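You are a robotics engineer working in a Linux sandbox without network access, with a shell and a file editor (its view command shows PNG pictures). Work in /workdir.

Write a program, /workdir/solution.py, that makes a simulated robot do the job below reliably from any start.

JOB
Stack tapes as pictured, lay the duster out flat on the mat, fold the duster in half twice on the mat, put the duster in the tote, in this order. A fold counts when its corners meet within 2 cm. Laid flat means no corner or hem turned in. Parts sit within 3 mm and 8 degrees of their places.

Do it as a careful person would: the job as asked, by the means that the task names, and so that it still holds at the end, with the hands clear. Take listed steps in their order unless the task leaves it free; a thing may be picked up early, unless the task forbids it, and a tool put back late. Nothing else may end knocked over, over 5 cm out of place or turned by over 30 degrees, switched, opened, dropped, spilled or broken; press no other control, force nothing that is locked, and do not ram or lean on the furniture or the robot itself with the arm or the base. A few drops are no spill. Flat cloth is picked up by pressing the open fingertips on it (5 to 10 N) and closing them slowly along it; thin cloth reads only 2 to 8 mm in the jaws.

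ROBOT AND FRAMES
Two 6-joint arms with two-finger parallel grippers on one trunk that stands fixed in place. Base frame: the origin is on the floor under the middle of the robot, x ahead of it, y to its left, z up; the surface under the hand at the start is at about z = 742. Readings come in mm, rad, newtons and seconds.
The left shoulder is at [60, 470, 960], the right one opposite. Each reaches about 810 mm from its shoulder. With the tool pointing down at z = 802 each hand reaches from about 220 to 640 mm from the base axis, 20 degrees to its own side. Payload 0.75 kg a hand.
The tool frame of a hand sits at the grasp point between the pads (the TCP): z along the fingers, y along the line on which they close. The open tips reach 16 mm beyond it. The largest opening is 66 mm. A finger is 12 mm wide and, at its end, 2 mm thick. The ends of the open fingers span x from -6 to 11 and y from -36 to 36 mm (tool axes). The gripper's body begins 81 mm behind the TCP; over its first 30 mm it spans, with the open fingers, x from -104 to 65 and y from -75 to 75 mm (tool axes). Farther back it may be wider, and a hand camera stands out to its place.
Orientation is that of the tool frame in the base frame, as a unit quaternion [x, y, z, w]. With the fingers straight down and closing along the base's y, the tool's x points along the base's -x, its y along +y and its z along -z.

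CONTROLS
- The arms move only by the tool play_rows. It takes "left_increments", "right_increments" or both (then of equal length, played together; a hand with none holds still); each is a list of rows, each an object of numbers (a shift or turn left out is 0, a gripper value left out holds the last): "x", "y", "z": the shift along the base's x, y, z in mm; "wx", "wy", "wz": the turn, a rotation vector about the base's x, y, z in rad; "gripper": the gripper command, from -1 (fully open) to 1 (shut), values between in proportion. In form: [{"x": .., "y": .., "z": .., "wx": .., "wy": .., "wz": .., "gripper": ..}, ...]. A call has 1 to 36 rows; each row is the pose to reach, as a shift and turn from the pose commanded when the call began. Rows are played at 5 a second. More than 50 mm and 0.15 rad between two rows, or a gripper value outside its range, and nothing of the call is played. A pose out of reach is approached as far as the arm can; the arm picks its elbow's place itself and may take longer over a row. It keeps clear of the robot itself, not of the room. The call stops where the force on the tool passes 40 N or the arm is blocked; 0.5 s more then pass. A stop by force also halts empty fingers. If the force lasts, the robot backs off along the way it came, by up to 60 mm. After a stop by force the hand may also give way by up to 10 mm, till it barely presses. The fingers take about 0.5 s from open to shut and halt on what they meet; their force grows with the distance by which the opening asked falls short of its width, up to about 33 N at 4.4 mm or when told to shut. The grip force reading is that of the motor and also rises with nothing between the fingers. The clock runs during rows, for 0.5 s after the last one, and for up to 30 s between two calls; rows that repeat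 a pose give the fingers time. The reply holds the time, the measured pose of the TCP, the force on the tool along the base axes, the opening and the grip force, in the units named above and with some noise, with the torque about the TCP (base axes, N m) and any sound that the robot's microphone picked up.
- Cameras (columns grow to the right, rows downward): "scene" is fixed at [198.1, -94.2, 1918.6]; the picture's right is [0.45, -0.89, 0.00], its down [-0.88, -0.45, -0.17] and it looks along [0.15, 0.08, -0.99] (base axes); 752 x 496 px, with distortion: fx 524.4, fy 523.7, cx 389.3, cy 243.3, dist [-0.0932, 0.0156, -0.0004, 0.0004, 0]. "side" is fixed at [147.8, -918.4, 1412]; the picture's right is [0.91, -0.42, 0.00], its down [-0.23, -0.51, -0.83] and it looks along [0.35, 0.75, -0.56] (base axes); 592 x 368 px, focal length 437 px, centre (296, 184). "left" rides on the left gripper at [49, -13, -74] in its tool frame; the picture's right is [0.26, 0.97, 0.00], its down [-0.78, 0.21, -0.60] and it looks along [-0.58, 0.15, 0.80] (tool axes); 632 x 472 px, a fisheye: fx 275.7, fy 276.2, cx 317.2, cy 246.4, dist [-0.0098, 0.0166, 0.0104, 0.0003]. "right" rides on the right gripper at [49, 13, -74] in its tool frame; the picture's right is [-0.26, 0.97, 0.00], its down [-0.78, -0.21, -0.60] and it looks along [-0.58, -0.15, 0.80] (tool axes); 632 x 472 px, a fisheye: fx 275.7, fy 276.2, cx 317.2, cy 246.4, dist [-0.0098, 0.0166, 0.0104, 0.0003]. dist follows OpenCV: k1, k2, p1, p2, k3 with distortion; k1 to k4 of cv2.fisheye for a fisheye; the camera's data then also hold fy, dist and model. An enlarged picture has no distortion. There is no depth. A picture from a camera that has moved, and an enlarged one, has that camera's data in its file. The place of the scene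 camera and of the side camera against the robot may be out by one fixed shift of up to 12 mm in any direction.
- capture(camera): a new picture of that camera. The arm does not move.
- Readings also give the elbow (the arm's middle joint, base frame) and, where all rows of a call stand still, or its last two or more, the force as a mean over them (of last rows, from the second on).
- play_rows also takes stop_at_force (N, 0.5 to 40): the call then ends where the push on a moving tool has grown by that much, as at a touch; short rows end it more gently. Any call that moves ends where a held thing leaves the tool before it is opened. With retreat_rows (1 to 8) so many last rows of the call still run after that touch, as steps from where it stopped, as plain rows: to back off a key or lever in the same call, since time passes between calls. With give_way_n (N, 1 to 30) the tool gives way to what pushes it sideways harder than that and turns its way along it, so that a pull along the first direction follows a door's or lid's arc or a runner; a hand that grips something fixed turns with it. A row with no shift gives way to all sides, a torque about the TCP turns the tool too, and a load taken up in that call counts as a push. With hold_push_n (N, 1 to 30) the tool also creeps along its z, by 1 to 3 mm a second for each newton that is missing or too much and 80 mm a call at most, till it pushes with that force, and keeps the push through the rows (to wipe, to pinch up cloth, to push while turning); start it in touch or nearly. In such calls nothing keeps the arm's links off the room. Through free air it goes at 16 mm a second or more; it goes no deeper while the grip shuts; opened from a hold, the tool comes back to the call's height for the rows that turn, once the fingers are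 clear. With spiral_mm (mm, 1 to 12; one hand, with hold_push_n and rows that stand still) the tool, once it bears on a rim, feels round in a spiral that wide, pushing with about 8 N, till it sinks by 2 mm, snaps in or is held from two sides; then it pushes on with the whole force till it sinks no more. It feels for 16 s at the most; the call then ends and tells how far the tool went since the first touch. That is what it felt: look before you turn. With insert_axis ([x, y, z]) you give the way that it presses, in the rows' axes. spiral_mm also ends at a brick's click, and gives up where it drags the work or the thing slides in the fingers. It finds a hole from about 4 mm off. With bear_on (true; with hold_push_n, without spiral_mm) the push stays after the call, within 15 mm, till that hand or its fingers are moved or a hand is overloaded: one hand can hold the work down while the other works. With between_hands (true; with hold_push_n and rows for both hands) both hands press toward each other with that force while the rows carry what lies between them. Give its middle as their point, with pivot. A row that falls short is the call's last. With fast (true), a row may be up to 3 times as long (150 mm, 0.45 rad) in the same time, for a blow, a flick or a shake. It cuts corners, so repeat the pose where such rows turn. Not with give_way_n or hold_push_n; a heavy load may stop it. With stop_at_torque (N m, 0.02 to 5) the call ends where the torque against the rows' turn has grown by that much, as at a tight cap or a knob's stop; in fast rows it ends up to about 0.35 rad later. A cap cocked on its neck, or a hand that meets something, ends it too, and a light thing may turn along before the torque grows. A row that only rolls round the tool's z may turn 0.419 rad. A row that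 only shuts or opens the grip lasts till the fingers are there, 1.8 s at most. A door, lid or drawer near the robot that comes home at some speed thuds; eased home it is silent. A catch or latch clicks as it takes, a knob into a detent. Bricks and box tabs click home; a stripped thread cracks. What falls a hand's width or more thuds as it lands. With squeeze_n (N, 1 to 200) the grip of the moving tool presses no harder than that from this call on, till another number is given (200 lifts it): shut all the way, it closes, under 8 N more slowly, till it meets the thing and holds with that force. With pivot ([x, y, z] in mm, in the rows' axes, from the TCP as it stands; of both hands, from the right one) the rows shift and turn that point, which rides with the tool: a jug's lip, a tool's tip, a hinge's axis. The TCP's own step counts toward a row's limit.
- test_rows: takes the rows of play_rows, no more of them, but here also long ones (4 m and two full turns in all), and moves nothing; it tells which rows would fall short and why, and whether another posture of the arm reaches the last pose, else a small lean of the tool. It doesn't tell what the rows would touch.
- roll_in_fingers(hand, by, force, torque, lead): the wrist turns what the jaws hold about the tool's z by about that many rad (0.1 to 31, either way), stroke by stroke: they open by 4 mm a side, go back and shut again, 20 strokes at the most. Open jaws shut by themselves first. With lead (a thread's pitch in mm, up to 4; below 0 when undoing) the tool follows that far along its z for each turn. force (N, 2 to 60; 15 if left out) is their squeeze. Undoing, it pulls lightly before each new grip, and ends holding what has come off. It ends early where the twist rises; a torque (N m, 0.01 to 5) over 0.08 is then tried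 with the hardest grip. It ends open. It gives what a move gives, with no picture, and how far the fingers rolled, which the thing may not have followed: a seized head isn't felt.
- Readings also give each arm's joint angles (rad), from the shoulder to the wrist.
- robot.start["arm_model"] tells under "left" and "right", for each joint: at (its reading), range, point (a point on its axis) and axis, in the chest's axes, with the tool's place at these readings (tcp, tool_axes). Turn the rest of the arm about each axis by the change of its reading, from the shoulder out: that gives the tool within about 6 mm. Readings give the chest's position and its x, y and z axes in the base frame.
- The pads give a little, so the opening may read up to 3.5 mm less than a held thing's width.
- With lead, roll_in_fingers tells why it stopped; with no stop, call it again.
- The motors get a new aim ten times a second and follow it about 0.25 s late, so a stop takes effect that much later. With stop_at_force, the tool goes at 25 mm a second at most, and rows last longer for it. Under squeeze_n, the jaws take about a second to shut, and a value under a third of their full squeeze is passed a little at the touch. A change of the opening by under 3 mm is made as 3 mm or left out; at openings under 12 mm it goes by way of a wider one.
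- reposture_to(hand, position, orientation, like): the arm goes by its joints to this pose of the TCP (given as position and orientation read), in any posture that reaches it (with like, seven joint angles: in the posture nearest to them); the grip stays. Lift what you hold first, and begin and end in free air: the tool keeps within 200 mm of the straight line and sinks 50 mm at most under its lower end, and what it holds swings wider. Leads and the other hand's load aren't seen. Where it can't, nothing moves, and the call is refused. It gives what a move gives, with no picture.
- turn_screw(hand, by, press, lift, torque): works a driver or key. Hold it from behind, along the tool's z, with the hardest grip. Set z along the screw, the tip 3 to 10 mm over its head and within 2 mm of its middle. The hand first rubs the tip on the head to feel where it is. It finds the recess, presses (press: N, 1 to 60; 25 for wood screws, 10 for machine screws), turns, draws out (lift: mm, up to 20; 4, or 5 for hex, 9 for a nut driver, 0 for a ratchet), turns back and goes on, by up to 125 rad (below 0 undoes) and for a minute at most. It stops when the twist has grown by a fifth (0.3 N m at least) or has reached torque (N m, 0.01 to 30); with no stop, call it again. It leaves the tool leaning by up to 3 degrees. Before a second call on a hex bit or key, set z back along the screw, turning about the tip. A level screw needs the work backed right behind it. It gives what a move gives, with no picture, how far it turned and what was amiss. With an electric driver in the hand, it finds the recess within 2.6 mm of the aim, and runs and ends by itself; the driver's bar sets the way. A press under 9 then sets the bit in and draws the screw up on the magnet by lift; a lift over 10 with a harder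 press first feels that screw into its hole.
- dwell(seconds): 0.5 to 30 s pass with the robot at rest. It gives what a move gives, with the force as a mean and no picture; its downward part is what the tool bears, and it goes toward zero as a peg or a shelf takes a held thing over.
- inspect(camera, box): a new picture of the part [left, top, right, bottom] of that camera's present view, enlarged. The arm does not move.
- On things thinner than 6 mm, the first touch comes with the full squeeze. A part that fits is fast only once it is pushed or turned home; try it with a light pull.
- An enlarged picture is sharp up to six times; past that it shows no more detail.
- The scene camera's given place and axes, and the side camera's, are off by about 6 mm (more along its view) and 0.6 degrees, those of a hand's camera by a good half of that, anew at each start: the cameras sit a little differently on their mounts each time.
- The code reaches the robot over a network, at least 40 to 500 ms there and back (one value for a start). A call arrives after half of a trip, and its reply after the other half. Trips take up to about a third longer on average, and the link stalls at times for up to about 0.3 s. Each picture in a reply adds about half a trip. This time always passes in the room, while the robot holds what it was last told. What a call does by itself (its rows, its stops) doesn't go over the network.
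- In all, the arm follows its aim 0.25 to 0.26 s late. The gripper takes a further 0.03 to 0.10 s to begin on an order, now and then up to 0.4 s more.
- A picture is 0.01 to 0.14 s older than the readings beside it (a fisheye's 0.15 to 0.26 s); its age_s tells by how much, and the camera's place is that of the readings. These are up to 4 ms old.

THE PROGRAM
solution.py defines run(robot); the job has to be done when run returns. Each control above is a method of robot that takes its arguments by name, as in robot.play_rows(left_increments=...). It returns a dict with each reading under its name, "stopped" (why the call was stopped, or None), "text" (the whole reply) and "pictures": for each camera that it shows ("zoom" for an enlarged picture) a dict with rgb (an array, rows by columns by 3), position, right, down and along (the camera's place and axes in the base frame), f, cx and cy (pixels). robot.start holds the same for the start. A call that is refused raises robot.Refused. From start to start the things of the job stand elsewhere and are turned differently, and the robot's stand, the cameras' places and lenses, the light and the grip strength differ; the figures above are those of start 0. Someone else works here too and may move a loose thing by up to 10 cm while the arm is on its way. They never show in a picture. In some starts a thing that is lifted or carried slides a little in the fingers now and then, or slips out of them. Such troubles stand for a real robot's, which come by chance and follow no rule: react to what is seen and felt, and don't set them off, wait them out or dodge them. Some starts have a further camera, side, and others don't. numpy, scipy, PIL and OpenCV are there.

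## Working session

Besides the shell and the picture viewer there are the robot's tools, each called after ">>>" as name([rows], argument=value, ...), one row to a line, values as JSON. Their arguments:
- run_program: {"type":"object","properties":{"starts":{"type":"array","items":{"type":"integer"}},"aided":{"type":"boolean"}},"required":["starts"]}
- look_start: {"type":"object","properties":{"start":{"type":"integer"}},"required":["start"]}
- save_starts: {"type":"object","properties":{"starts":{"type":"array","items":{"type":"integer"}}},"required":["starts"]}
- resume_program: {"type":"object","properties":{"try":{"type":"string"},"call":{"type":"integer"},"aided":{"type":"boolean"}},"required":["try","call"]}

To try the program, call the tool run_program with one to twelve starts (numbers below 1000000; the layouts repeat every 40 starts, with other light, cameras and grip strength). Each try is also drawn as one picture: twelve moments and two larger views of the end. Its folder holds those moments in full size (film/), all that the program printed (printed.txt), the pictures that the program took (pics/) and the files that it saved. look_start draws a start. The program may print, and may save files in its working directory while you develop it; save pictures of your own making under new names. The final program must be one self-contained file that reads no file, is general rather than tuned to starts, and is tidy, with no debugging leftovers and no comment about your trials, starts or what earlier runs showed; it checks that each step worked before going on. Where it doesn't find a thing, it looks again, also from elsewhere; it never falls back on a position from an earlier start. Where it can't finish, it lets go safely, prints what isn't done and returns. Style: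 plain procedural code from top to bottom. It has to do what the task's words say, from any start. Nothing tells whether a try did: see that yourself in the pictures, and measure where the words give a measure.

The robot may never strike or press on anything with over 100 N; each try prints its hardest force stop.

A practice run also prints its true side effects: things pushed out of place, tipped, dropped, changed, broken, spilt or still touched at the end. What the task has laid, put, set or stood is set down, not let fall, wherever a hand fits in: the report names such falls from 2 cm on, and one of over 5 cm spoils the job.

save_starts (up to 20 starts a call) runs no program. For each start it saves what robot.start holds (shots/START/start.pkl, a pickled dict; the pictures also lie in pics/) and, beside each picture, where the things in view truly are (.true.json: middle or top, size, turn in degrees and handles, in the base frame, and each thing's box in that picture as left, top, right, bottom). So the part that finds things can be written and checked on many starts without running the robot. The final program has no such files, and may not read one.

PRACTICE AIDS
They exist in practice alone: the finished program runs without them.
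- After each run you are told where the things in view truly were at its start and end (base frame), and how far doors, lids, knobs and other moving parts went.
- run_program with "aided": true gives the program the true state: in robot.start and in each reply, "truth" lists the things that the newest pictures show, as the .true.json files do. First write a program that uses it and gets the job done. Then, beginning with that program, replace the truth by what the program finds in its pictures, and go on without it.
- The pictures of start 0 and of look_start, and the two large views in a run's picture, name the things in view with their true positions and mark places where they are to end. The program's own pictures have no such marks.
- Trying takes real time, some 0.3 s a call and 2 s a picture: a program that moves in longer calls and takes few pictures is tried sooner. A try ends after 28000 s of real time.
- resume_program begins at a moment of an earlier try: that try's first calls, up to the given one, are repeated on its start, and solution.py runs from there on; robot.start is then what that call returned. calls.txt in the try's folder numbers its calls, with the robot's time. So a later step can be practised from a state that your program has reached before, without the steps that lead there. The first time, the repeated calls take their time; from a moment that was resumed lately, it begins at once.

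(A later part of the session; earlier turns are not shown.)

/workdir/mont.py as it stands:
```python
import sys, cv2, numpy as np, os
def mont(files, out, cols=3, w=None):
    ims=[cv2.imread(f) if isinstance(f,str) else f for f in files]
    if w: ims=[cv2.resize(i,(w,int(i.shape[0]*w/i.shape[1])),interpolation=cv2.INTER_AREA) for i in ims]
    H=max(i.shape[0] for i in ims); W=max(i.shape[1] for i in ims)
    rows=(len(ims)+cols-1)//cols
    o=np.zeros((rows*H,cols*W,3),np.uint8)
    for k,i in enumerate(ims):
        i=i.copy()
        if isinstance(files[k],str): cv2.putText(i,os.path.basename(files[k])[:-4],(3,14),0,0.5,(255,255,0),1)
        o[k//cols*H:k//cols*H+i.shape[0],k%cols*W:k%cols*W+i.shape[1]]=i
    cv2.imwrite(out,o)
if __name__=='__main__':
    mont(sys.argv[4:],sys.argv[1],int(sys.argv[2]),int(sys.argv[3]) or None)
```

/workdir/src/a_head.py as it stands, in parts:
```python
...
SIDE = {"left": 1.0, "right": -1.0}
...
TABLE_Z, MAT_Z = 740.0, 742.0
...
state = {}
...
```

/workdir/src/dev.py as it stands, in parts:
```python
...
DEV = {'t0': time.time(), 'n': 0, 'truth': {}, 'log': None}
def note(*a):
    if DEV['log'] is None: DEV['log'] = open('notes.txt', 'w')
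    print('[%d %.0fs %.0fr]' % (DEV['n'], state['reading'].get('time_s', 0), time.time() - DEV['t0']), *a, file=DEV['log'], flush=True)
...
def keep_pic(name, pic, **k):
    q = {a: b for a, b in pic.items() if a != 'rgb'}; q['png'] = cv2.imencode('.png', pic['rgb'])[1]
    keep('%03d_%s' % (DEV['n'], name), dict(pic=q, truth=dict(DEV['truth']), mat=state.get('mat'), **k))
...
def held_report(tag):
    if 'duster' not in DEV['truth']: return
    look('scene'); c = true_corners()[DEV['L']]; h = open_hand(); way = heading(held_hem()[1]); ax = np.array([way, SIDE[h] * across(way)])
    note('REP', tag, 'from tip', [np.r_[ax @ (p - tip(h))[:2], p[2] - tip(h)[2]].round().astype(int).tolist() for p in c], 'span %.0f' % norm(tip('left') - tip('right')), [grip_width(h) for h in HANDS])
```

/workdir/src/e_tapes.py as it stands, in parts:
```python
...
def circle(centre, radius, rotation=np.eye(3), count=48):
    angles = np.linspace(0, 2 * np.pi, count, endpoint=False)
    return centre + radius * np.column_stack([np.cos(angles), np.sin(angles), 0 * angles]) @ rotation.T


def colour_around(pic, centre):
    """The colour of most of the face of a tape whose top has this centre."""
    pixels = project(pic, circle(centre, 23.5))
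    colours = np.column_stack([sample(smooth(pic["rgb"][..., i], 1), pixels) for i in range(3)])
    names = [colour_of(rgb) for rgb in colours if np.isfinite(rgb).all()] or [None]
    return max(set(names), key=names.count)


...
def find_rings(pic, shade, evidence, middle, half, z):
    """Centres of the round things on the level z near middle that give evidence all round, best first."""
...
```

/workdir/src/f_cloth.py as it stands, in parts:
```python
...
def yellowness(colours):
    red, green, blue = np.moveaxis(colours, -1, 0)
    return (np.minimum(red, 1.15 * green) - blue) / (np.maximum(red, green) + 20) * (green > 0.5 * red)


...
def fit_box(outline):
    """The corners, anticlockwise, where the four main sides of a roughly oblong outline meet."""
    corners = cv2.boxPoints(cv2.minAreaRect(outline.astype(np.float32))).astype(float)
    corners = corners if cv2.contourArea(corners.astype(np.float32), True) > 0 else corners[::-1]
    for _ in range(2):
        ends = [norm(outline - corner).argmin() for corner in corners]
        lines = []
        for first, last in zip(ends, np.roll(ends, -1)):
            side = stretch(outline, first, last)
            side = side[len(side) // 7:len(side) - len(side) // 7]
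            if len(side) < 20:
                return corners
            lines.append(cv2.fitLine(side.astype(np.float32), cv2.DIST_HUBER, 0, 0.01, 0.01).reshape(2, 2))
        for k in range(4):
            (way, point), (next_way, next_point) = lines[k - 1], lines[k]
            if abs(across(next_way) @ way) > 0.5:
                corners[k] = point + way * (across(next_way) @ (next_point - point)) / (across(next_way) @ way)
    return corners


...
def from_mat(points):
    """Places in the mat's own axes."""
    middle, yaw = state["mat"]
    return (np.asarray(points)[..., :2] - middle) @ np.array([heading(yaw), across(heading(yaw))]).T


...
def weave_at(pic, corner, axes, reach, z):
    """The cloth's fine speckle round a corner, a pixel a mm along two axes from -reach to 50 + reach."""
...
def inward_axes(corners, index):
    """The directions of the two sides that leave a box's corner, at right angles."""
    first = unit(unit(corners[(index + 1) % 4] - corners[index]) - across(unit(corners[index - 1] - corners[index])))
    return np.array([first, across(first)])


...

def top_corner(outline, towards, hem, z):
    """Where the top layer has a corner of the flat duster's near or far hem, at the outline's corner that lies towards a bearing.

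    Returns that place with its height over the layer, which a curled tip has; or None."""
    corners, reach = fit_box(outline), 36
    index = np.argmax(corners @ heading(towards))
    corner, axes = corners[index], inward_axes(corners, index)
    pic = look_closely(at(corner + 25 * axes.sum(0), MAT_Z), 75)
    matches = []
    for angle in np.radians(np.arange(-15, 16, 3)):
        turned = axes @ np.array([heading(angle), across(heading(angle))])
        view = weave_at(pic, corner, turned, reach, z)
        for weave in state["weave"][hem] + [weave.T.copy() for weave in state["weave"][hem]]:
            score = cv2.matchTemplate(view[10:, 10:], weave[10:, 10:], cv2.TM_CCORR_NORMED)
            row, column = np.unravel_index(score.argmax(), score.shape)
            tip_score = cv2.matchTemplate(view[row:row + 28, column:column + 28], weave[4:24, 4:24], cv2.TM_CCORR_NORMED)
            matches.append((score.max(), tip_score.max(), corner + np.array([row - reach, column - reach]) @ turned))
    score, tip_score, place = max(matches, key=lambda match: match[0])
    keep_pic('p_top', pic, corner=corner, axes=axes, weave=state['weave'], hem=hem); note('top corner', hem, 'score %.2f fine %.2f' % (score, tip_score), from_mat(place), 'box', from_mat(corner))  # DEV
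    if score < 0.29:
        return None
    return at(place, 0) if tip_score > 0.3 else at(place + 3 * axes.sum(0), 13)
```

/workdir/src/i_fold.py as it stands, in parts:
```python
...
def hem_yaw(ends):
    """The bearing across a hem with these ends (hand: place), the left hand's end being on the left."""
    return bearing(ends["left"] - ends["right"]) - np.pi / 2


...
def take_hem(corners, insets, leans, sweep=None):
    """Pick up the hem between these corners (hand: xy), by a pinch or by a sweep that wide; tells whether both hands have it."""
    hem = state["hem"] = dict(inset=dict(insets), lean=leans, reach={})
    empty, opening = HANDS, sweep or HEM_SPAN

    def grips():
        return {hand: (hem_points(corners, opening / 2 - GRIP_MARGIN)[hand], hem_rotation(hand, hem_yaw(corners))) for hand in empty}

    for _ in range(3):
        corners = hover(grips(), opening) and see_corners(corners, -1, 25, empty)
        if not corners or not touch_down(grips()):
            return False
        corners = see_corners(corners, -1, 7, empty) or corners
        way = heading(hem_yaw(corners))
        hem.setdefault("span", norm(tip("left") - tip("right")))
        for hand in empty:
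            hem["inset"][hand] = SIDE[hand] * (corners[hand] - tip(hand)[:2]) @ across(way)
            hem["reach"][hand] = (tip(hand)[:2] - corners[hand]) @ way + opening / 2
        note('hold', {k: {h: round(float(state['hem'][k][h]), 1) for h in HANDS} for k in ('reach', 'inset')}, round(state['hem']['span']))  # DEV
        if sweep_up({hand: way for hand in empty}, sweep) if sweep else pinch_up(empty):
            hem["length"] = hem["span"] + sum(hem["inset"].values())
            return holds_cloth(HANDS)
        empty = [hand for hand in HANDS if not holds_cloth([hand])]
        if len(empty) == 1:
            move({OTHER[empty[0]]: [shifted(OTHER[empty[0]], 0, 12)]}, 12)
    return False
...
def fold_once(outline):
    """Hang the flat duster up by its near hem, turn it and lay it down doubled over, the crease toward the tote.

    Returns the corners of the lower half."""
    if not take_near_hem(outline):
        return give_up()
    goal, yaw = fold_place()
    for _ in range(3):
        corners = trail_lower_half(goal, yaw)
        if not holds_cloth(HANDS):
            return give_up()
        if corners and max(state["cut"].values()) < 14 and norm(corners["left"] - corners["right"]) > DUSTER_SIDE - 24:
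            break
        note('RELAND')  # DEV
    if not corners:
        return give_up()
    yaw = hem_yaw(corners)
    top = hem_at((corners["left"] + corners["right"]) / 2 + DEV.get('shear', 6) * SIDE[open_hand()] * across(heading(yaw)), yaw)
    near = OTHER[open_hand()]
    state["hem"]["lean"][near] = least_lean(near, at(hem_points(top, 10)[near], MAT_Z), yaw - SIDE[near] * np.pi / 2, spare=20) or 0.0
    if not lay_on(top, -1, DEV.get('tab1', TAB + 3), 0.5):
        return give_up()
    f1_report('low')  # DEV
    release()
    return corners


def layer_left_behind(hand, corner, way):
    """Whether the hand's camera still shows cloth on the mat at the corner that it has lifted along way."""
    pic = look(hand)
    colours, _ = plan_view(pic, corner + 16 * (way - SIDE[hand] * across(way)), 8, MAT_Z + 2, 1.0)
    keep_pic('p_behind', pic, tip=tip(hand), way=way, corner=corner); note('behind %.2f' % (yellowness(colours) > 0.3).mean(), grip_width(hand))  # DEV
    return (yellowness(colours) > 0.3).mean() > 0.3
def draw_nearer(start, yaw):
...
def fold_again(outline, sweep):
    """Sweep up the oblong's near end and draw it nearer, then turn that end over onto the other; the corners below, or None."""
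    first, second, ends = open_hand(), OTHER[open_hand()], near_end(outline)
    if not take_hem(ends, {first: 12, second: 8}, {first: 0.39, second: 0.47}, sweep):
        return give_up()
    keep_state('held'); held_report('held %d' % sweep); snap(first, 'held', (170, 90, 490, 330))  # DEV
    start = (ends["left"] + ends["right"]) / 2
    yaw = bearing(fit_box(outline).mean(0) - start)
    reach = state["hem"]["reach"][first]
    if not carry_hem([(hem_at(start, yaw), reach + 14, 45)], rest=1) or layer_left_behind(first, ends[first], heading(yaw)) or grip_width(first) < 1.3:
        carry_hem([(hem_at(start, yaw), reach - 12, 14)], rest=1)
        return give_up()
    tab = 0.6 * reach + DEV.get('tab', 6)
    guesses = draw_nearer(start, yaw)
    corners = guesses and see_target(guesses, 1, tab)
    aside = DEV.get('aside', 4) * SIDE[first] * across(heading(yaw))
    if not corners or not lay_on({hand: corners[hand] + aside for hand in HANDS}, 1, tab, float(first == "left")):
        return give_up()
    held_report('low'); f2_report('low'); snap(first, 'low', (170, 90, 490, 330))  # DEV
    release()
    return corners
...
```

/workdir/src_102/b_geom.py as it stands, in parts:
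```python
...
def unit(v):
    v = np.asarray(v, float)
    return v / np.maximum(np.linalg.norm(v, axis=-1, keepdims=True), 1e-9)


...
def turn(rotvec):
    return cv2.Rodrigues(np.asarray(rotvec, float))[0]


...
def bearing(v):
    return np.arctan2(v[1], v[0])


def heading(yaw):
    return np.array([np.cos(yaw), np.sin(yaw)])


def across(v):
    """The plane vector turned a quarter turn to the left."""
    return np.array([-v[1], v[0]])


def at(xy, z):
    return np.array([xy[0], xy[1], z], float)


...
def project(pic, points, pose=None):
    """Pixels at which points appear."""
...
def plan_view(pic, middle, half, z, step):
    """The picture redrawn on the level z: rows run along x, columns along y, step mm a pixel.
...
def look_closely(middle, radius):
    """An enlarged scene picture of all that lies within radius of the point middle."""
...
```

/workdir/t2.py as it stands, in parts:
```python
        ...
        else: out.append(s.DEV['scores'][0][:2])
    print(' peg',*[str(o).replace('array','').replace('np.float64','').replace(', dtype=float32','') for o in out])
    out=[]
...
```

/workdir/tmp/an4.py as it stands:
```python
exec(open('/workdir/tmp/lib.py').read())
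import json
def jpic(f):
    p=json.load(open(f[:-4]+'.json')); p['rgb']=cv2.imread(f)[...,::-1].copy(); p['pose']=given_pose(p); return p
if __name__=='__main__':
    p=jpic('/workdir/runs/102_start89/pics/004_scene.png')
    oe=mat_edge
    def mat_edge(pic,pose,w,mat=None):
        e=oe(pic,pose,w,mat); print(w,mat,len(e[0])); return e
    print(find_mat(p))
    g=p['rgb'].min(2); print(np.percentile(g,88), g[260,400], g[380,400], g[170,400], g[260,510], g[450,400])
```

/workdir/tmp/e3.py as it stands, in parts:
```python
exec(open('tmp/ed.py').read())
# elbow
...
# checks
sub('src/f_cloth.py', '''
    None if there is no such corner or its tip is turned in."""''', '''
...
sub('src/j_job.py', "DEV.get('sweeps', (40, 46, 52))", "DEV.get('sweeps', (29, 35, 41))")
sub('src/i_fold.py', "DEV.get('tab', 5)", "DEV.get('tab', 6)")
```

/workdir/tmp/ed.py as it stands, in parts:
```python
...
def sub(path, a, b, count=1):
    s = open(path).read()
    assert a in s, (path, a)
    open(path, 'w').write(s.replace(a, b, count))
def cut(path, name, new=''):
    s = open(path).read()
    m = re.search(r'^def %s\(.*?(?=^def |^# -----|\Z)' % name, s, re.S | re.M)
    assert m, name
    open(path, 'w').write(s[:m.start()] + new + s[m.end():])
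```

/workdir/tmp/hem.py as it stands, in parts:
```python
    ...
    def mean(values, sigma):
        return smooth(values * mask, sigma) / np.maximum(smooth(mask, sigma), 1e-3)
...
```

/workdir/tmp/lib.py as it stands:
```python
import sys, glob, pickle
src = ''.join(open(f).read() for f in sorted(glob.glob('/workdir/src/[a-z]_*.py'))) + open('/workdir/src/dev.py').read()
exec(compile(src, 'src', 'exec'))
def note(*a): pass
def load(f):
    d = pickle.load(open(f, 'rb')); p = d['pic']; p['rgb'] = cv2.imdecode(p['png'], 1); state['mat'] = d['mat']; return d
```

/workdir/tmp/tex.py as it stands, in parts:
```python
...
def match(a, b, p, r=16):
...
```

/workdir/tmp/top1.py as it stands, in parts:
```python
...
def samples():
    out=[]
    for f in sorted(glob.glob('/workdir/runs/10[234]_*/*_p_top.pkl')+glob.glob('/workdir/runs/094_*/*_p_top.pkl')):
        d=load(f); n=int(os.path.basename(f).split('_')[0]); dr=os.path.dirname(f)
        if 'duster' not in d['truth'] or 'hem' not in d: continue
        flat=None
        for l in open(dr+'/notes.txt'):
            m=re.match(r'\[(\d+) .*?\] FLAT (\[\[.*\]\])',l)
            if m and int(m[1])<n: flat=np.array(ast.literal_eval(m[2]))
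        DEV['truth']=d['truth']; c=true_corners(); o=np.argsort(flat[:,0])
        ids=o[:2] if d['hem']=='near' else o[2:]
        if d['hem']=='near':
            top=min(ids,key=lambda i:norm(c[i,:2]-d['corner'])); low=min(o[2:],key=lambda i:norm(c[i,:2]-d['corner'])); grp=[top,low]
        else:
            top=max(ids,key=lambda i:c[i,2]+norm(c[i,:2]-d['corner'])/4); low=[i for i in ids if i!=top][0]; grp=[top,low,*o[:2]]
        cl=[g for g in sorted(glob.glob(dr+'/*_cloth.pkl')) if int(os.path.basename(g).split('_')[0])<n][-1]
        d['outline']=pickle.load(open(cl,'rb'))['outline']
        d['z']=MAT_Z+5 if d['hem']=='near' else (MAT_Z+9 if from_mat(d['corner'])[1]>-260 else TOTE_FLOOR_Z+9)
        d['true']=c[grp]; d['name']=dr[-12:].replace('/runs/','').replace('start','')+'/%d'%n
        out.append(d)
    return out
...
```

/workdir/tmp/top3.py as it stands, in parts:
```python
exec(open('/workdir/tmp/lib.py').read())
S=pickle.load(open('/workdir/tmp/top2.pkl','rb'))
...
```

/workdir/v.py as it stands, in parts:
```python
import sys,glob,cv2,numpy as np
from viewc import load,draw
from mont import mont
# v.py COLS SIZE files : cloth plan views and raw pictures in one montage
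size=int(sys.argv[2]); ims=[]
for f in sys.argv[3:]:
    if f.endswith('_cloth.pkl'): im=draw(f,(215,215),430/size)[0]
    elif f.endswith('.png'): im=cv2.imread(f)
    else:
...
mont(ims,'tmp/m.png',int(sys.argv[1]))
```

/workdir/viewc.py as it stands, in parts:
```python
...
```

View /workdir/tmp/m.png

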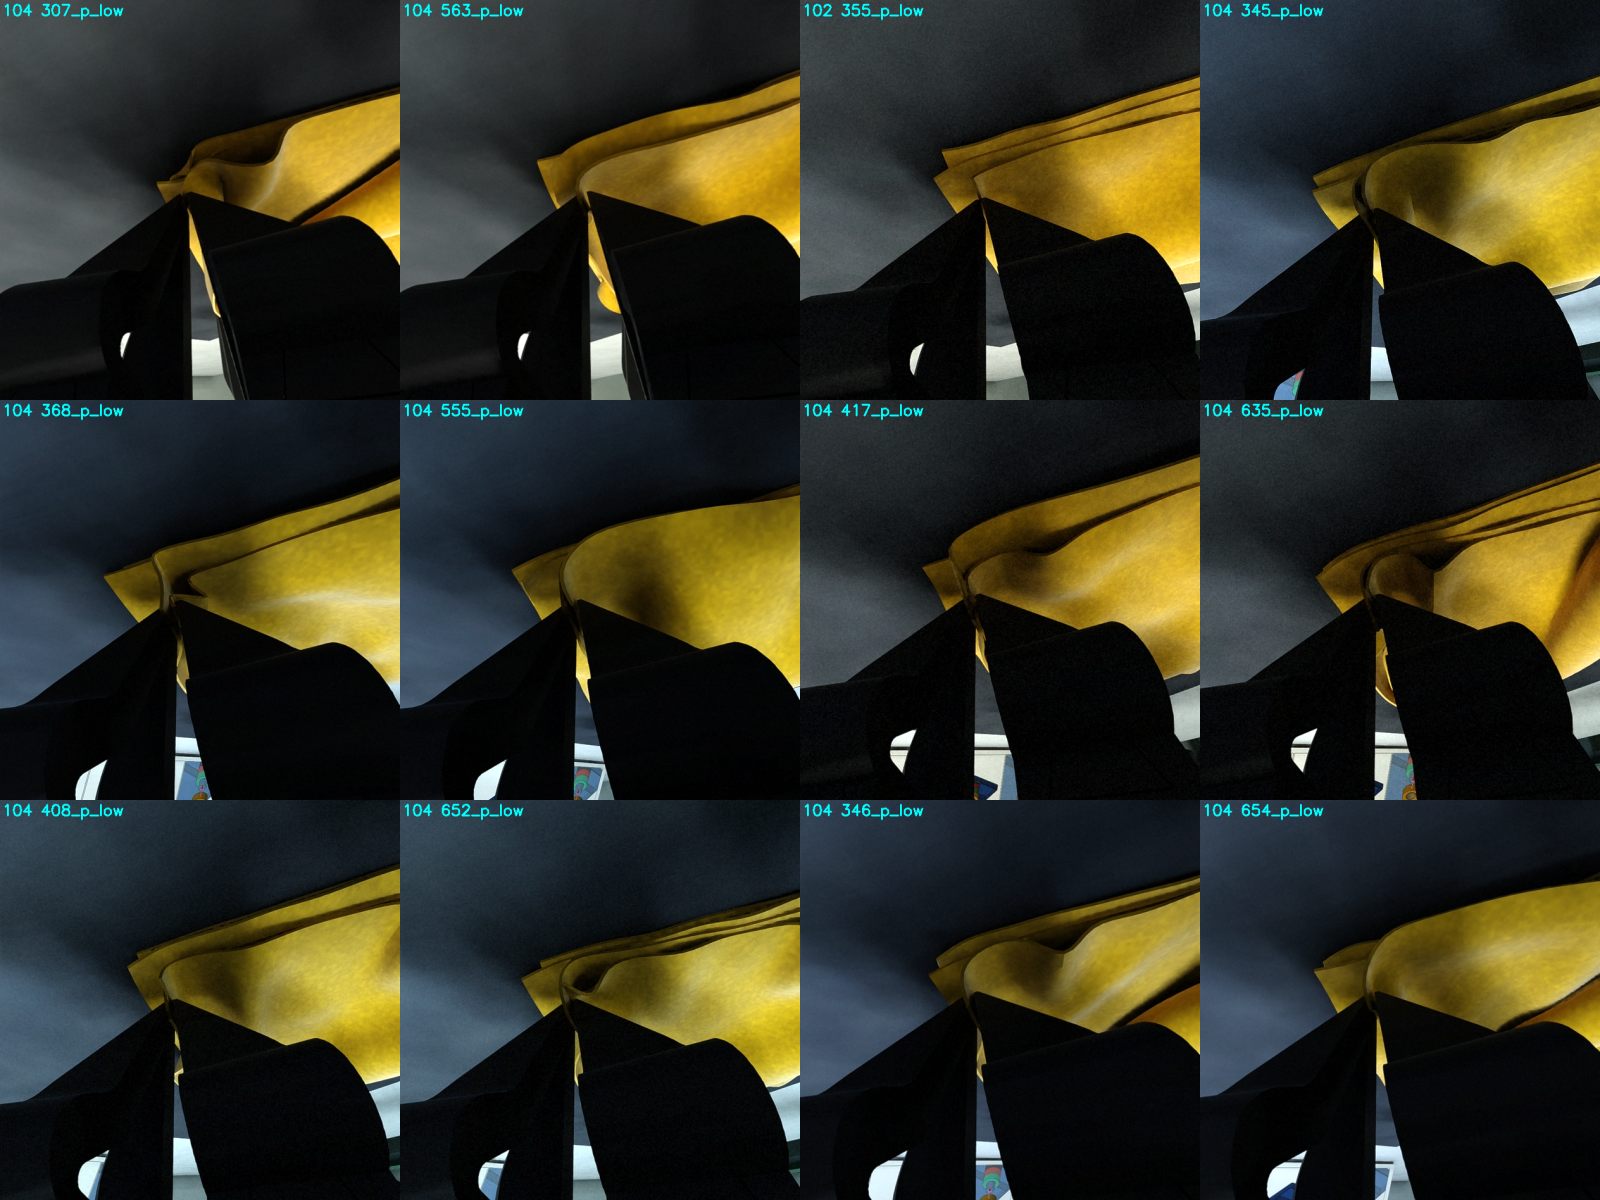

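```bash
cd /workdir && cat > tmp/beh.py <<'E'
exec(open('/workdir/tmp/lib.py').read())
import os,re
ims=[]
for f in sorted(glob.glob('/workdir/runs/10[34]_*/*_p_behind.pkl')):
    d=load(f)
    if 'corner' not in d: continue
    n=int(os.path.basename(f).split('_')[0]); dr=os.path.dirname(f)
    held=[l for l in open(dr+'/notes.txt') if 'REP held' in l and 'from tip' in l and int(l[1:].split()[0])<=n][-1]
    L4=re.findall(r'\[(-?\d+), (-?\d+), (-?\d+)\]',held)[3]
    hand='left' if d['mat'][0][1]>0 else 'right'; way=d['way']; side=SIDE[hand]*across(way); pic=d['pic']
    a,b=np.meshgrid(np.arange(-15,60.),np.arange(-50,15.),indexing='ij'); pl=d['corner']+a[...,None]*way+b[...,None]*side
    px=project(pic,np.insert(pl.reshape(-1,2),2,MAT_Z+2,axis=1)).reshape(pl.shape).astype(np.float32)
    col=cv2.remap(pic['rgb'].astype(np.float32),px,None,cv2.INTER_LINEAR)
    im=cv2.resize(np.clip(col*230/np.percentile(col,99.5).clip(120),0,255).astype(np.uint8)[...,::-1],None,fx=3,fy=3)
    cv2.rectangle(im,(3*(50-24),3*(15+8)),(3*(50-8),3*(15+24)),(0,0,255),1); cv2.circle(im,(150,45),3,(255,255,255),-1)
    cv2.putText(im,'%s/%d z%s'%(dr[-3:],n,L4[2]),(2,14),0,.5,(255,255,0),1); ims.append(im)
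sys.path.insert(0,'/workdir')
from mont import mont
mont(ims,'/workdir/tmp/m.png',8)
E
python3 tmp/beh.py
```

```text
(no output)
```

View /workdir/tmp/m.png

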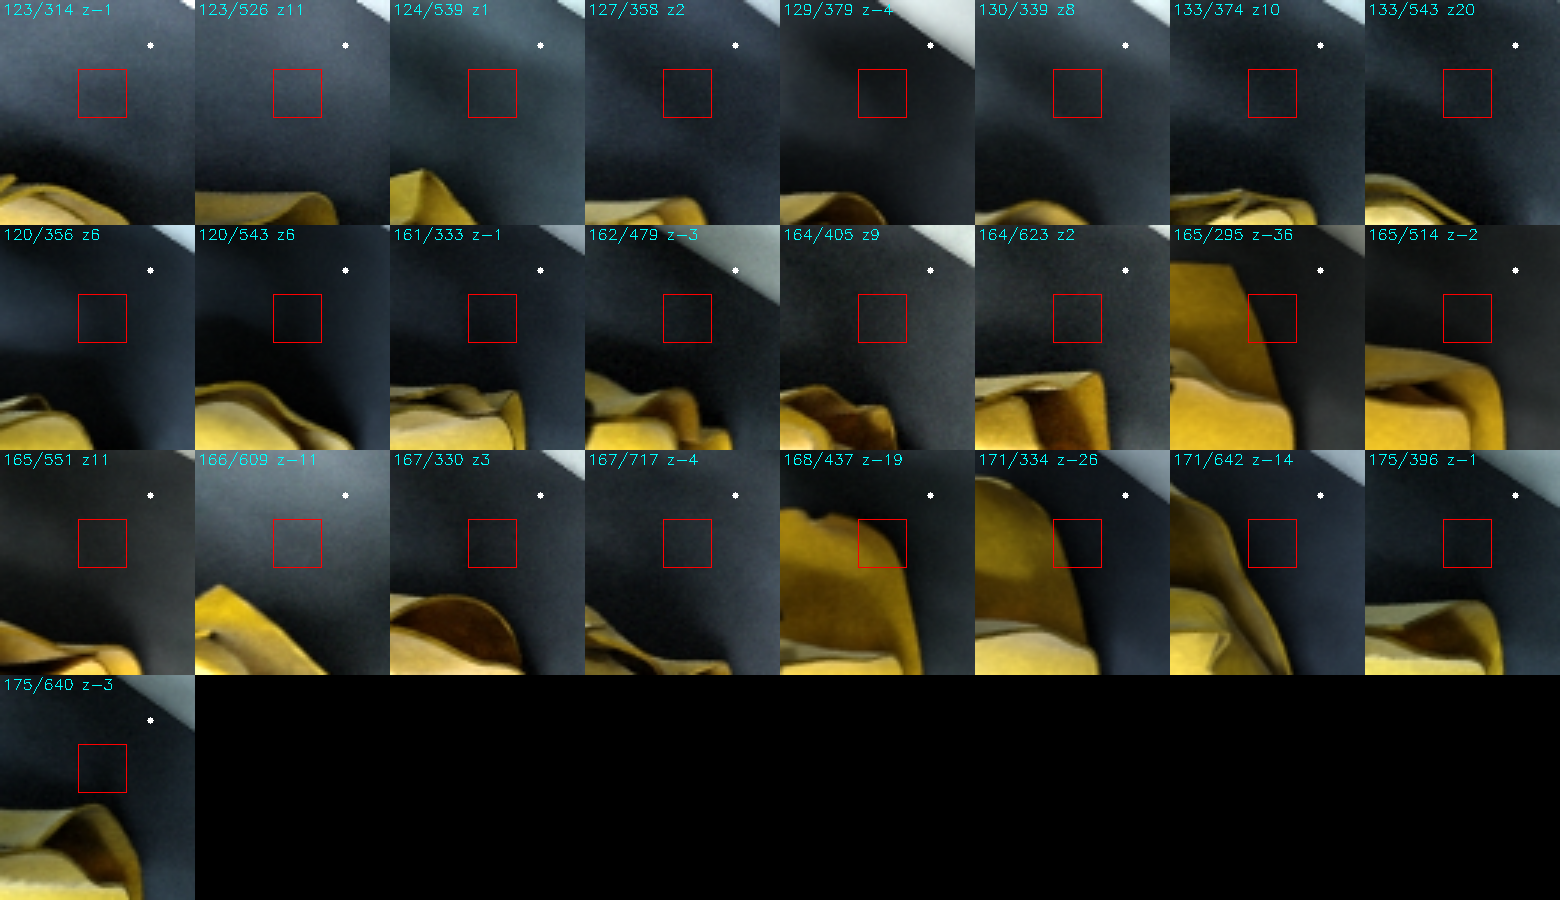

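```bash
cd /workdir && for s in 163 166 177 120 162 167; do echo $s; awk '/ take \{/{buf=$0; next} /pinched|lifted|stopped|taut/{buf=buf"\n"$0} /GIVE UP/{if (buf ~ /left.*right/) print buf"\n"$0; buf=""}' runs/104_start$s/notes.txt | sed -E 's/^\[([0-9]+) [0-9]+s [0-9]+r\]/\1/; s/tip \[[^]]*\] lag \[[^]]*\] \[[^]]*\]//; s/np.float64//g' | grep -vE "pinched" | cut -c1-120 | head -16; done
```

```text
163
223 take {'left': ([-137.0, 17.0], 33, 0.0), 'right': ([7.0, -186.0], 44, 0.0)} None
237 lifted left  F [1.0, -2.1, -3.7] w 0.0 gf 22.8
237 lifted right  F [2.0, 1.0, -5.1] w 1.6 gf 31.2
237 GIVE UP {'left': 0.0, 'right': 1.6}
246 take {'left': ([-128.0, -0.0], 33, 0.0), 'right': ([0.0, -196.0], 40, 0.0)} None
257 stopped: stopped in row 3 (right hand): the held thing left the tool; the commanded pose is now the measured one [1.
261 lifted left  F [0.0, -1.1, -4.4] w 0.0 gf 22.8
261 lifted right  F [0.6, -0.4, -5.1] w 1.6 gf 31.2
261 GIVE UP {'left': 0.0, 'right': 1.6}
270 take {'left': ([67.0, 181.0], -59, 0.0), 'right': ([-131.0, 47.0], -56, 0.24)} None
284 stopped: stopped in row 5 (right hand): the held thing left the tool; the commanded pose is now the measured one [0.
284 lifted left  F [-1.5, 0.1, 0.6] w 1.8 gf 31.8
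284 lifted right  F [3.8, 7.1, -0.5] w 0.0 gf 23.9
284 GIVE UP {'left': 1.8, 'right': 0.0}
337 take {'left': ([-156.0, 11.0], 33, 0.0), 'right': ([-18.0, -196.0], 37, 0.0)} None
350 stopped: stopped in row 5 (left hand): the held thing left the tool; the commanded pose is now the measured one [1.0
166
244 take {'left': ([34.0, 194.0], -18, 0.3), 'right': ([-16.0, 34.0], -6, 0.6)} None
257 stopped: stopped in row 4 (left hand): the held thing left the tool; the commanded pose is now the measured one [0.3
257 lifted left  F [-2.4, 1.1, -0.4] w 0.0 gf 25.9
257 lifted right  F [-0.3, 0.2, -1.5] w 2.7 gf 4.1
257 GIVE UP {'left': 0.0, 'right': 2.7}
328 take {'left': ([-92.0, -0.0], -33, 0.1), 'right': ([40.0, -157.0], 35, 0.1)} None
341 stopped: stopped in row 5 (left hand): the held thing left the tool; the commanded pose is now the measured one [0.8
341 lifted left  F [3.5, -4.9, -0.6] w 0.0 gf 25.8
341 lifted right  F [5.8, 3.3, -0.2] w 0.8 gf 32.8
341 GIVE UP {'left': 0.0, 'right': 0.8}
177
236 take {'left': ([-131.0, 41.0], 28, 0.0), 'right': ([-5.0, -177.0], 8, 0.24)} None
249 stopped: stopped in row 5 (left hand): the held thing left the tool; the commanded pose is now the measured one [0.8
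249 lifted left  F [-2.2, 2.5, -0.5] w 0.0 gf 25.5
249 lifted right  F [-1.9, -0.2, 0.5] w 1.6 gf 32.7
249 GIVE UP {'left': 0.0, 'right': 1.6}
258 take {'left': ([-124.0, 24.0], 29, 0.0), 'right': ([-15.0, -184.0], 20, 0.2)} None
272 lifted left  F [1.0, -1.5, -5.1] w 0.0 gf 25.8
272 lifted right  F [5.8, 3.9, -4.9] w 1.8 gf 8.7
272 GIVE UP {'left': 0.0, 'right': 1.8}
353 take {'left': ([-134.0, 13.0], 35, 0.0), 'right': ([22.0, -190.0], 69, 0.36)} None
367 stopped: stopped in row 5 (right hand): the held thing left the tool; the commanded pose is now the measured one [0.
367 lifted left  F [3.7, -3.1, 0.3] w 0.0 gf 23.6
367 lifted right  F [-1.3, -1.4, 0.5] w 0.0 gf 26.3
367 GIVE UP {'left': 0.0, 'right': 0.0}
550 take {'left': ([110.0, 112.0], -164, 0.44), 'right': ([81.0, -119.0], 146, 0.72)} None
559 stopped: stopped in row 3 (left hand): the held thing left the tool; the commanded pose is now the measured one [0.3
120
239 take {'left': ([-11.0, 115.0], -6, 0.1), 'right': ([-6.0, -112.0], 2, 0.1)} None
253 lifted left  F [3.7, -4.7, -5.6] w 0.0 gf 25.7
253 lifted right  F [1.7, 0.4, -4.4] w 1.5 gf 33.7
253 GIVE UP {'left': 0.0, 'right': 1.5}
162
286 take {'left': ([-170.0, 113.0], -3, 0.1), 'right': ([-161.0, -116.0], 1, 0.1)} None
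300 stopped: stopped in row 4 (right hand): the held thing left the tool; the commanded pose is now the measured one [1.
300 lifted left  F [-0.5, 2.1, -0.5] w 1.7 gf 22.4
300 lifted right  F [0.9, 0.2, -0.2] w 0.0 gf 17.5
300 GIVE UP {'left': 1.7, 'right': 0.0}
167
468 take {'left': ([-88.0, 14.0], 29, 0.1), 'right': ([40.0, -170.0], 38, 0.1)} None
479 stopped: stopped in row 3 (right hand): the held thing left the tool; the commanded pose is now the measured one [1.
483 lifted left  F [1.8, -3.3, -5.1] w 0.0 gf 20.2
483 lifted right  F [3.8, 2.1, -4.9] w 2.1 gf 5.7
483 GIVE UP {'left': 0.0, 'right': 2.1}
```

```bash
cd /workdir && for s in 166 171 177; do echo $s; grep -B2 RELAND runs/104_start$s/notes.txt | grep corner | sed -E 's/^\[([0-9]+) [0-9]+s [0-9]+r\]/\1/; s/array//g' | cut -c1-100; done; R=runs/104_start; python3 v.py 6 260 $(ls ${R}166/*_p_{left,right}.pkl | sort | head -6) $(ls ${R}171/*_p_{left,right}.pkl | sort | head -6) $(ls ${R}177/*_p_{left,right}.pkl | sort | head -6)
```

```text
166
556 corner left (([-18.6,   0.8]), ([ 92.9, 176.2]), 2.1)
557 corner right (([-9.1, -0.7]), ([-155.8,   -5.9]), 20.2)
562 corner left (([-20.6,   5.3]), ([ 95.4, 180.4]), 1.7)
563 corner right (([-12.4,   3.1]), ([-154.6,   -1. ]), 14.8)
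568 corner left (([-23.4,  10.8]), ([ 98.4, 185.9]), 1.8)
569 corner right (([-20.6,   8.1]), ([-155. ,    8.6]), 15.0)
171
281 corner left (([-14.7,  21. ]), ([-179.2,   14.1]), 3.0)
282 corner right (([-27.6,  24.3]), ([  71.3, -171.4]), 17.8)
287 corner left (([-11.7,  16.8]), ([-174. ,   14.2]), 4.1)
288 corner right (([-30.3,  20.5]), ([  72.9, -175.7]), 16.6)
293 corner left (([-14.2,  13.3]), ([-172.5,   10.2]), 3.2)
294 corner right (([-26.9,  16.1]), ([  78.5, -175.5]), 17.2)
177
611 corner left (([-12.8,  11.7]), ([104. , 176.7]), 5.5)
612 corner right (([-20. ,  14.9]), ([-148. ,   12.5]), 22.7)
617 corner left (([-12.6,  19.5]), ([110.5, 180.9]), 4.7)
618 corner right (([-27.7,  18.8]), ([-149.2,   21. ]), 18.0)
623 corner left (([-16.5,  18.2]), ([107.2, 183.5]), 4.6)
624 corner right (([-30. ,  16.7]), ([-152.2,   21.7]), 17.9)
```

View /workdir/tmp/m.png

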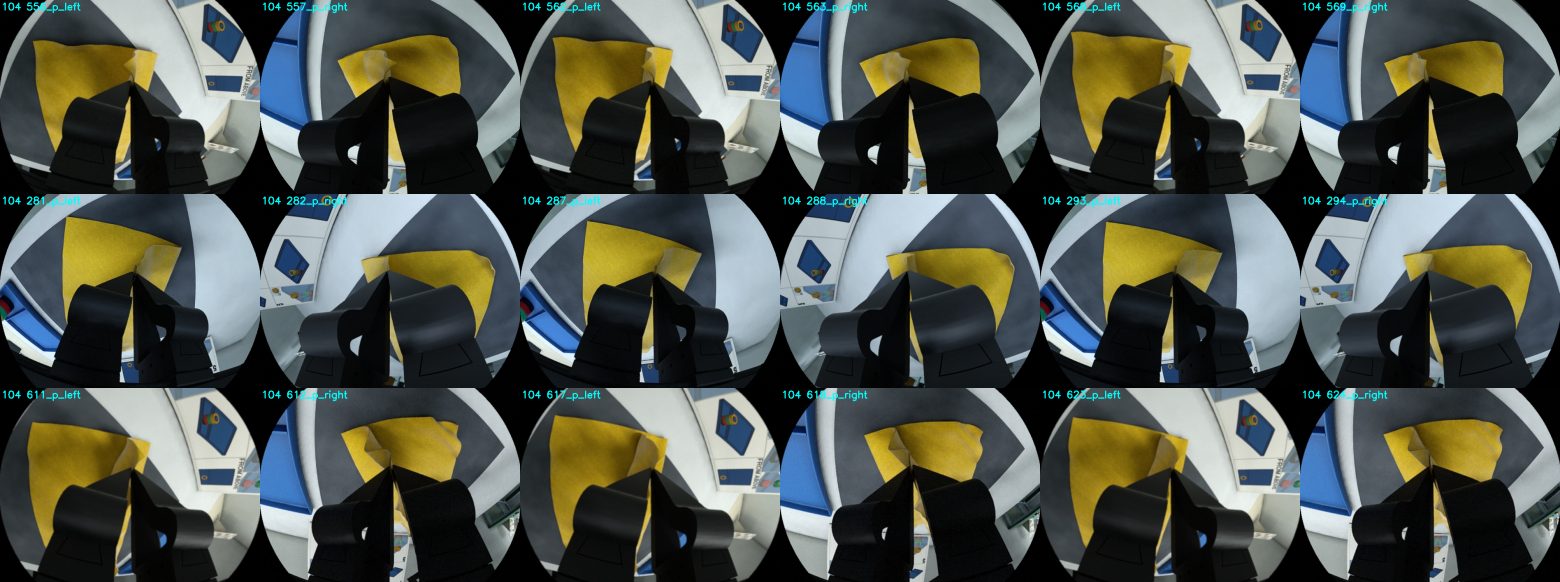

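```bash
cd /workdir && tail -12 runs/104_start175/notes.txt | cut -c1-150; cat runs/104_start175/printed.txt | tail -3; grep -E "held|pick|GIVE|stopped" runs/060_start8/notes.txt 2>/dev/null | tail -8 | cut -c1-200; tail -5 runs/060_start8/printed.txt | cut -c1-200; tail -5 runs/061_start6/printed.txt | cut -c1-200; ls runs/060_start8/pics | tail -12
```

```text
[710 1329s 2450r] REP END ( 12  -1  3) ( 24  -6  3) ( 11  -4 10) z1 2 all 25 at [ -50. -394.]
[711 1329s 2451r] top corner far score 0.58 fine 0.33 [ -48.8 -402.4] box [ -54.2 -419.8]
[711 1329s 2451r] folded? open 0.231 sides [167.4 146.1 148.5 148. ] stray 16.5 at [[-54.0, -420.0], [113.0, -432.0], [124.0, -287.0], [-24.0, -275.0]
[711 1329s 2451r] SEEN spread 19 below False
[711 1329s 2451r] NUDGE [ 6.7 -3.3]
[718 1343s 2472r] patted right landed [-3.   1.1] miss [ 0.8 -0.5] z 8.4 8.5 8.5
[722 1347s 2480r] cloth open 0.24 0.24 [[-45, -413, 746], [-50, -394, 745], [-43, -416, 752], [-39, -425, 745]]
[723 1347s 2481r] REP NUD ( 19  -5  3) ( 31 -11  2) ( 22  -7  9) z1 2 all 33 at [ -50. -394.]
[724 1347s 2482r] top corner far score 0.66 fine 0.33 [ -44.6 -413.8] box [ -54.4 -426.2]
[724 1347s 2482r] folded? open 0.236 sides [171.3 143.4 147.3 155.6] stray 13.8 at [[-54.0, -426.0], [117.0, -432.0], [122.0, -289.0], [-24.0, -274.0]
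[724 1347s 2482r] SEEN spread 14 below False
[724 1347s 2482r] STOW True True
Done: the tapes are stacked and the folded duster is in the tote.
[50 95s 74r] pick left black [395.5 124.8 760. ] [395.9 123.6 760. ] twist 0.75 lean 0.00
[55 106s 82r] held left 2 [5.4 0.2 1.7] 1.5 [0.55, 0.55]
[61 121s 90r] pick right black [291.6 -15.  761. ] [292.8 -10.6 760. ] twist 0.00 lean 0.00
[66 129s 95r] stopped: stopped in row 8 (right hand): the held thing left the tool; the commanded pose is now the measured one
[76 147s 106r] pick right black [ 319.  -104.4  760. ] [ 319.4 -104.   760. ] twist 0.00 lean 0.00
[81 158s 113r] held right 3 [ 5.   0.  -1.2] 0.4 [0.91, 0.91, 0.91]
[98 184s 135r] pick left red [311.5 248.8 760. ] [311.1 249.2 760. ] twist 0.00 lean 0.00
[103 192s 140r] stopped: stopped in row 8 (left hand): the held thing left the tool; the commanded pose is now the measured one
EXC Unfinished('the red tape was not found') (761, 'see_tapes')
EXC Unfinished('the yellow tape was not found') (761, 'see_tapes')
134_zoom.json
134_zoom.png
135_zoom.json
135_zoom.png
137_left.json
137_left.png
141_left.json
141_left.png
144_right.json
144_right.png
148_right.json
148_right.png
```

```bash
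cd /workdir && ls runs/061_start6/pics | grep png | tail -8 | tr '\n' ' '; python3 v.py 4 400 runs/060_start8/pics/{134_zoom,137_left,141_left,144_right}.png $(ls runs/061_start6/pics/*.png | tail -6 | head -4); grep -h -o "tilt.\{0,40\}" runs/061_start6/printed.txt | head -3; tail -4 runs/061_start6/notes.txt | cut -c1-200
```

```text
186_zoom.png 187_scene.png 188_zoom.png 189_zoom.png 191_left.png 194_left.png 198_right.png 201_right.png   File "solution.py", line 761, in see_tapes
    raise Unfinished("the %s tape was not found" % colour)
<run_path>.Unfinished: the yellow tape was not found
```

View /workdir/tmp/m.png

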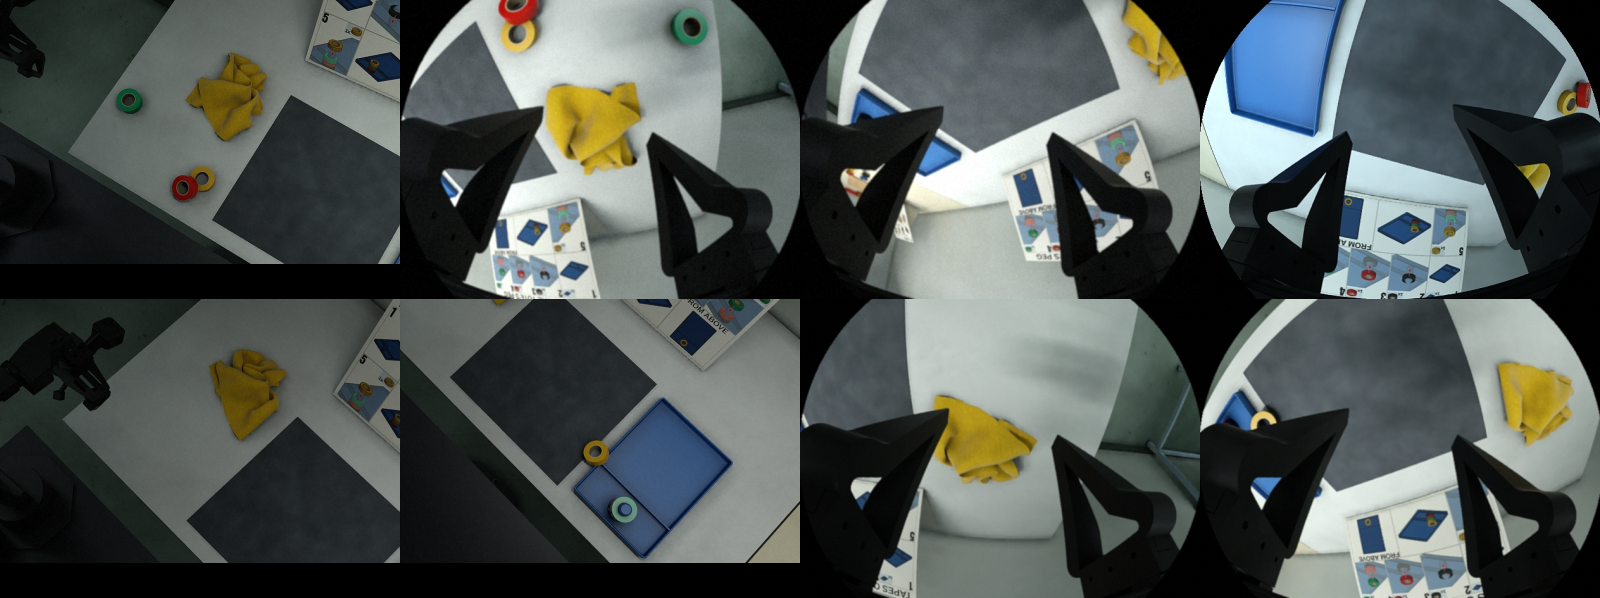

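```bash
cd /workdir && cp -r src src_104 && cat > tmp/e1.py <<'E'
exec(open('tmp/ed.py').read())
cut('src/f_cloth.py','top_corner','''def weave_match(view, weave):
    """How well the weave fits at each place of the view; its parts may lie a mm astray, as they do on crinkled cloth."""
    size = len(view) - len(weave) + 1
    parts = [cv2.matchTemplate(view[row:, column:], weave[row:row + 17, column:column + 17], cv2.TM_CCORR_NORMED)[:size, :size]
             for row in (5, 19, 33) for column in (5, 19, 33)]
    return np.mean([cv2.dilate(part, np.ones((3, 3), np.uint8)) for part in parts], axis=0)


def top_corner(outline, towards, hem, z):
    """Where the top layer has a corner of the flat duster's near or far hem, at the outline's corner that lies towards a bearing.

    Returns that place with its height over the layer, or None. A tip whose own weave does not show counts as curled."""
    corners, reach = fit_box(outline), 36
    index = np.argmax(corners @ heading(towards))
    corner, axes = corners[index], inward_axes(corners, index)
    pic = look_closely(at(corner + 25 * axes.sum(0), MAT_Z), 75)
    matches = []
    for angle in np.radians(np.arange(-15, 16, 3)):
        turned = axes @ np.array([heading(angle), across(heading(angle))])
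        view = weave_at(pic, corner, turned, reach, z)
        for weave in state["weave"][hem] + [weave.T.copy() for weave in state["weave"][hem]]:
            score = weave_match(view, weave)
            row, column = np.unravel_index(score.argmax(), score.shape)
            tip_score = cv2.matchTemplate(view[row:row + 28, column:column + 28], weave[4:24, 4:24], cv2.TM_CCORR_NORMED)
            matches.append((score.max(), tip_score.max(), corner + np.array([row - reach, column - reach]) @ turned))
    score, tip_score, place = max(matches, key=lambda match: match[0])
    keep_pic('p_top', pic, corner=corner, axes=axes, weave=state['weave'], hem=hem); note('top corner', hem, 'score %.2f fine %.2f' % (score, tip_score), from_mat(place), 'box', from_mat(corner))  # DEV
    curl = np.interp(tip_score, (0.2, 0.55), (1, 0))
    return at(place + 9 * curl ** 2 * axes.sum(0), 16 * curl) if score > 0.32 else None
''')
sub('src/i_fold.py','''    colours, _ = plan_view(pic, corner + 16 * (way - SIDE[hand] * across(way)), 8, MAT_Z + 2, 1.0)''','''    colours, _ = plan_view(pic, corner + 13 * way - 38 * SIDE[hand] * across(way), 8, MAT_Z + 2, 1.0)''')
sub('src/i_fold.py',"    return (yellowness(colours) > 0.3).mean() > 0.3","    return (yellowness(colours) > 0.3).mean() > 0.2")
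sub('src/i_fold.py',"    for _ in range(3):\n        corners = trail_lower_half","    for _ in range(2):\n        corners = trail_lower_half")
sub('src/i_fold.py',"DEV.get('shear', 6)","DEV.get('shear', 3)")
sub('src/i_fold.py','''    if not take_hem(ends, {first: 12, second: 8}, {first: 0.39, second: 0.47}, sweep):''','''    top = top_corner(outline, hem_yaw(ends) + SIDE[first] * 0.75 * np.pi, "near", MAT_Z + 5)
    short = 0 if top is None else (ends[first] - top[:2]) @ unit(ends[first] - ends[second])
    note('top short %.1f' % short)  # DEV
    if not take_hem(ends, {first: np.clip(short + 8, 12, 24), second: 8}, {first: 0.39, second: 0.47}, sweep):''')
E
python3 tmp/e1.py && cat tmp/ed.py && cat > tmp/tilt.py <<'E'
exec(open('/workdir/tmp/an4.py').read().split("if __name__")[0])
for f,mid in (('060_start8/pics/134_zoom',(310,160)),('061_start6/pics/189_zoom',(400,-190)),('061_start6/pics/188_zoom',(400,300))):
    p=jpic('/workdir/runs/'+f+'.png')
    for z in (760,770):
        DEV['scores']=[]
        r=find_rings(p,core_shade,tape_evidence,mid,(150,200),z)
        print(f,z,[(c.round().tolist(),colour_around(p,c)) for c in r],np.round(DEV['scores'][0]*100))
    best=[]
    for a in np.arange(8)*np.pi/4:
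        R=turn(at(0.38*heading(a),0))
        for m in [np.add(mid,(dx,dy)) for dx in (-60,0,60) for dy in (-60,0,60)]:
            c=at(m,770); q=dict(p,pose=(c+R.T@(p['pose'][0]-c),R.T@p['pose'][1])); DEV['scores']=[]
            r=find_rings(q,core_shade,tape_evidence,m,40,770)
            if r: best.append((round(float(DEV['scores'][0][0]),2),round(np.degrees(a)),(c+R@(r[0]-c)).round().tolist(),colour_around(q,r[0])))
    print(sorted(best)[::-1][:14])
E
python3 tmp/tilt.py
```

```text
import re
def sub(path, a, b, count=1):
    s = open(path).read()
    assert a in s, (path, a)
    open(path, 'w').write(s.replace(a, b, count))
def cut(path, name, new=''):
    s = open(path).read()
    m = re.search(r'^def %s\(.*?(?=^def |^# -----|\Z)' % name, s, re.S | re.M)
    assert m, name
    open(path, 'w').write(s[:m.start()] + new + s[m.end():])
060_start8/pics/134_zoom 760 [([310.0, 143.0, 760.0], 'yellow')] [43. 26. 17. 16. 16. 14.]
060_start8/pics/134_zoom 770 [([308.0, 141.0, 770.0], 'yellow')] [42. 28. 16. 16. 15. 14.]
[(0.5, 225, [266.0, 166.0, 773.0], 'red'), (0.43, 45, [309.0, 142.0, 765.0], 'yellow'), (0.41, 315, [309.0, 142.0, 765.0], 'yellow'), (0.41, 270, [309.0, 141.0, 769.0], 'yellow'), (0.41, 45, [308.0, 138.0, 781.0], 'yellow'), (0.41, 0, [309.0, 142.0, 763.0], 'yellow'), (0.36, 315, [307.0, 138.0, 780.0], 'yellow'), (0.35, 90, [310.0, 141.0, 770.0], 'yellow')]
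061_start6/pics/189_zoom 760 [([374.0, -297.0, 760.0], 'green'), ([422.0, -153.0, 760.0], 'yellow')] [49. 33. 16. 14. 14. 14.]
061_start6/pics/189_zoom 770 [([372.0, -296.0, 770.0], 'green')] [51. 33. 20. 17. 15. 15.]
[(0.43, 180, [419.0, -152.0, 779.0], 'yellow'), (0.39, 315, [424.0, -153.0, 753.0], 'yellow'), (0.37, 180, [420.0, -152.0, 779.0], 'yellow'), (0.37, 0, [422.0, -152.0, 761.0], 'yellow'), (0.37, 0, [422.0, -152.0, 761.0], 'yellow'), (0.36, 315, [421.0, -152.0, 770.0], 'yellow'), (0.36, 315, [420.0, -153.0, 769.0], 'yellow'), (0.36, 225, [421.0, -153.0, 765.0], 'yellow'), (0.35, 225, [421.0, -153.0, 766.0], 'yellow'), (0.35, 225, [418.0, -153.0, 782.0], 'yellow'), (0.35, 135, [421.0, -152.0, 770.0], 'yellow'), (0.35, 135, [421.0, -152.0, 770.0], 'yellow'), (0.34, 315, [417.0, -153.0, 785.0], 'yellow'), (0.34, 270, [423.0, -153.0, 755.0], 'yellow')]
061_start6/pics/188_zoom 760 [] [15. 14. 13. 13. 12. 11.]
061_start6/pics/188_zoom 770 [] [14. 14. 13. 13. 12. 10.]
[]
```

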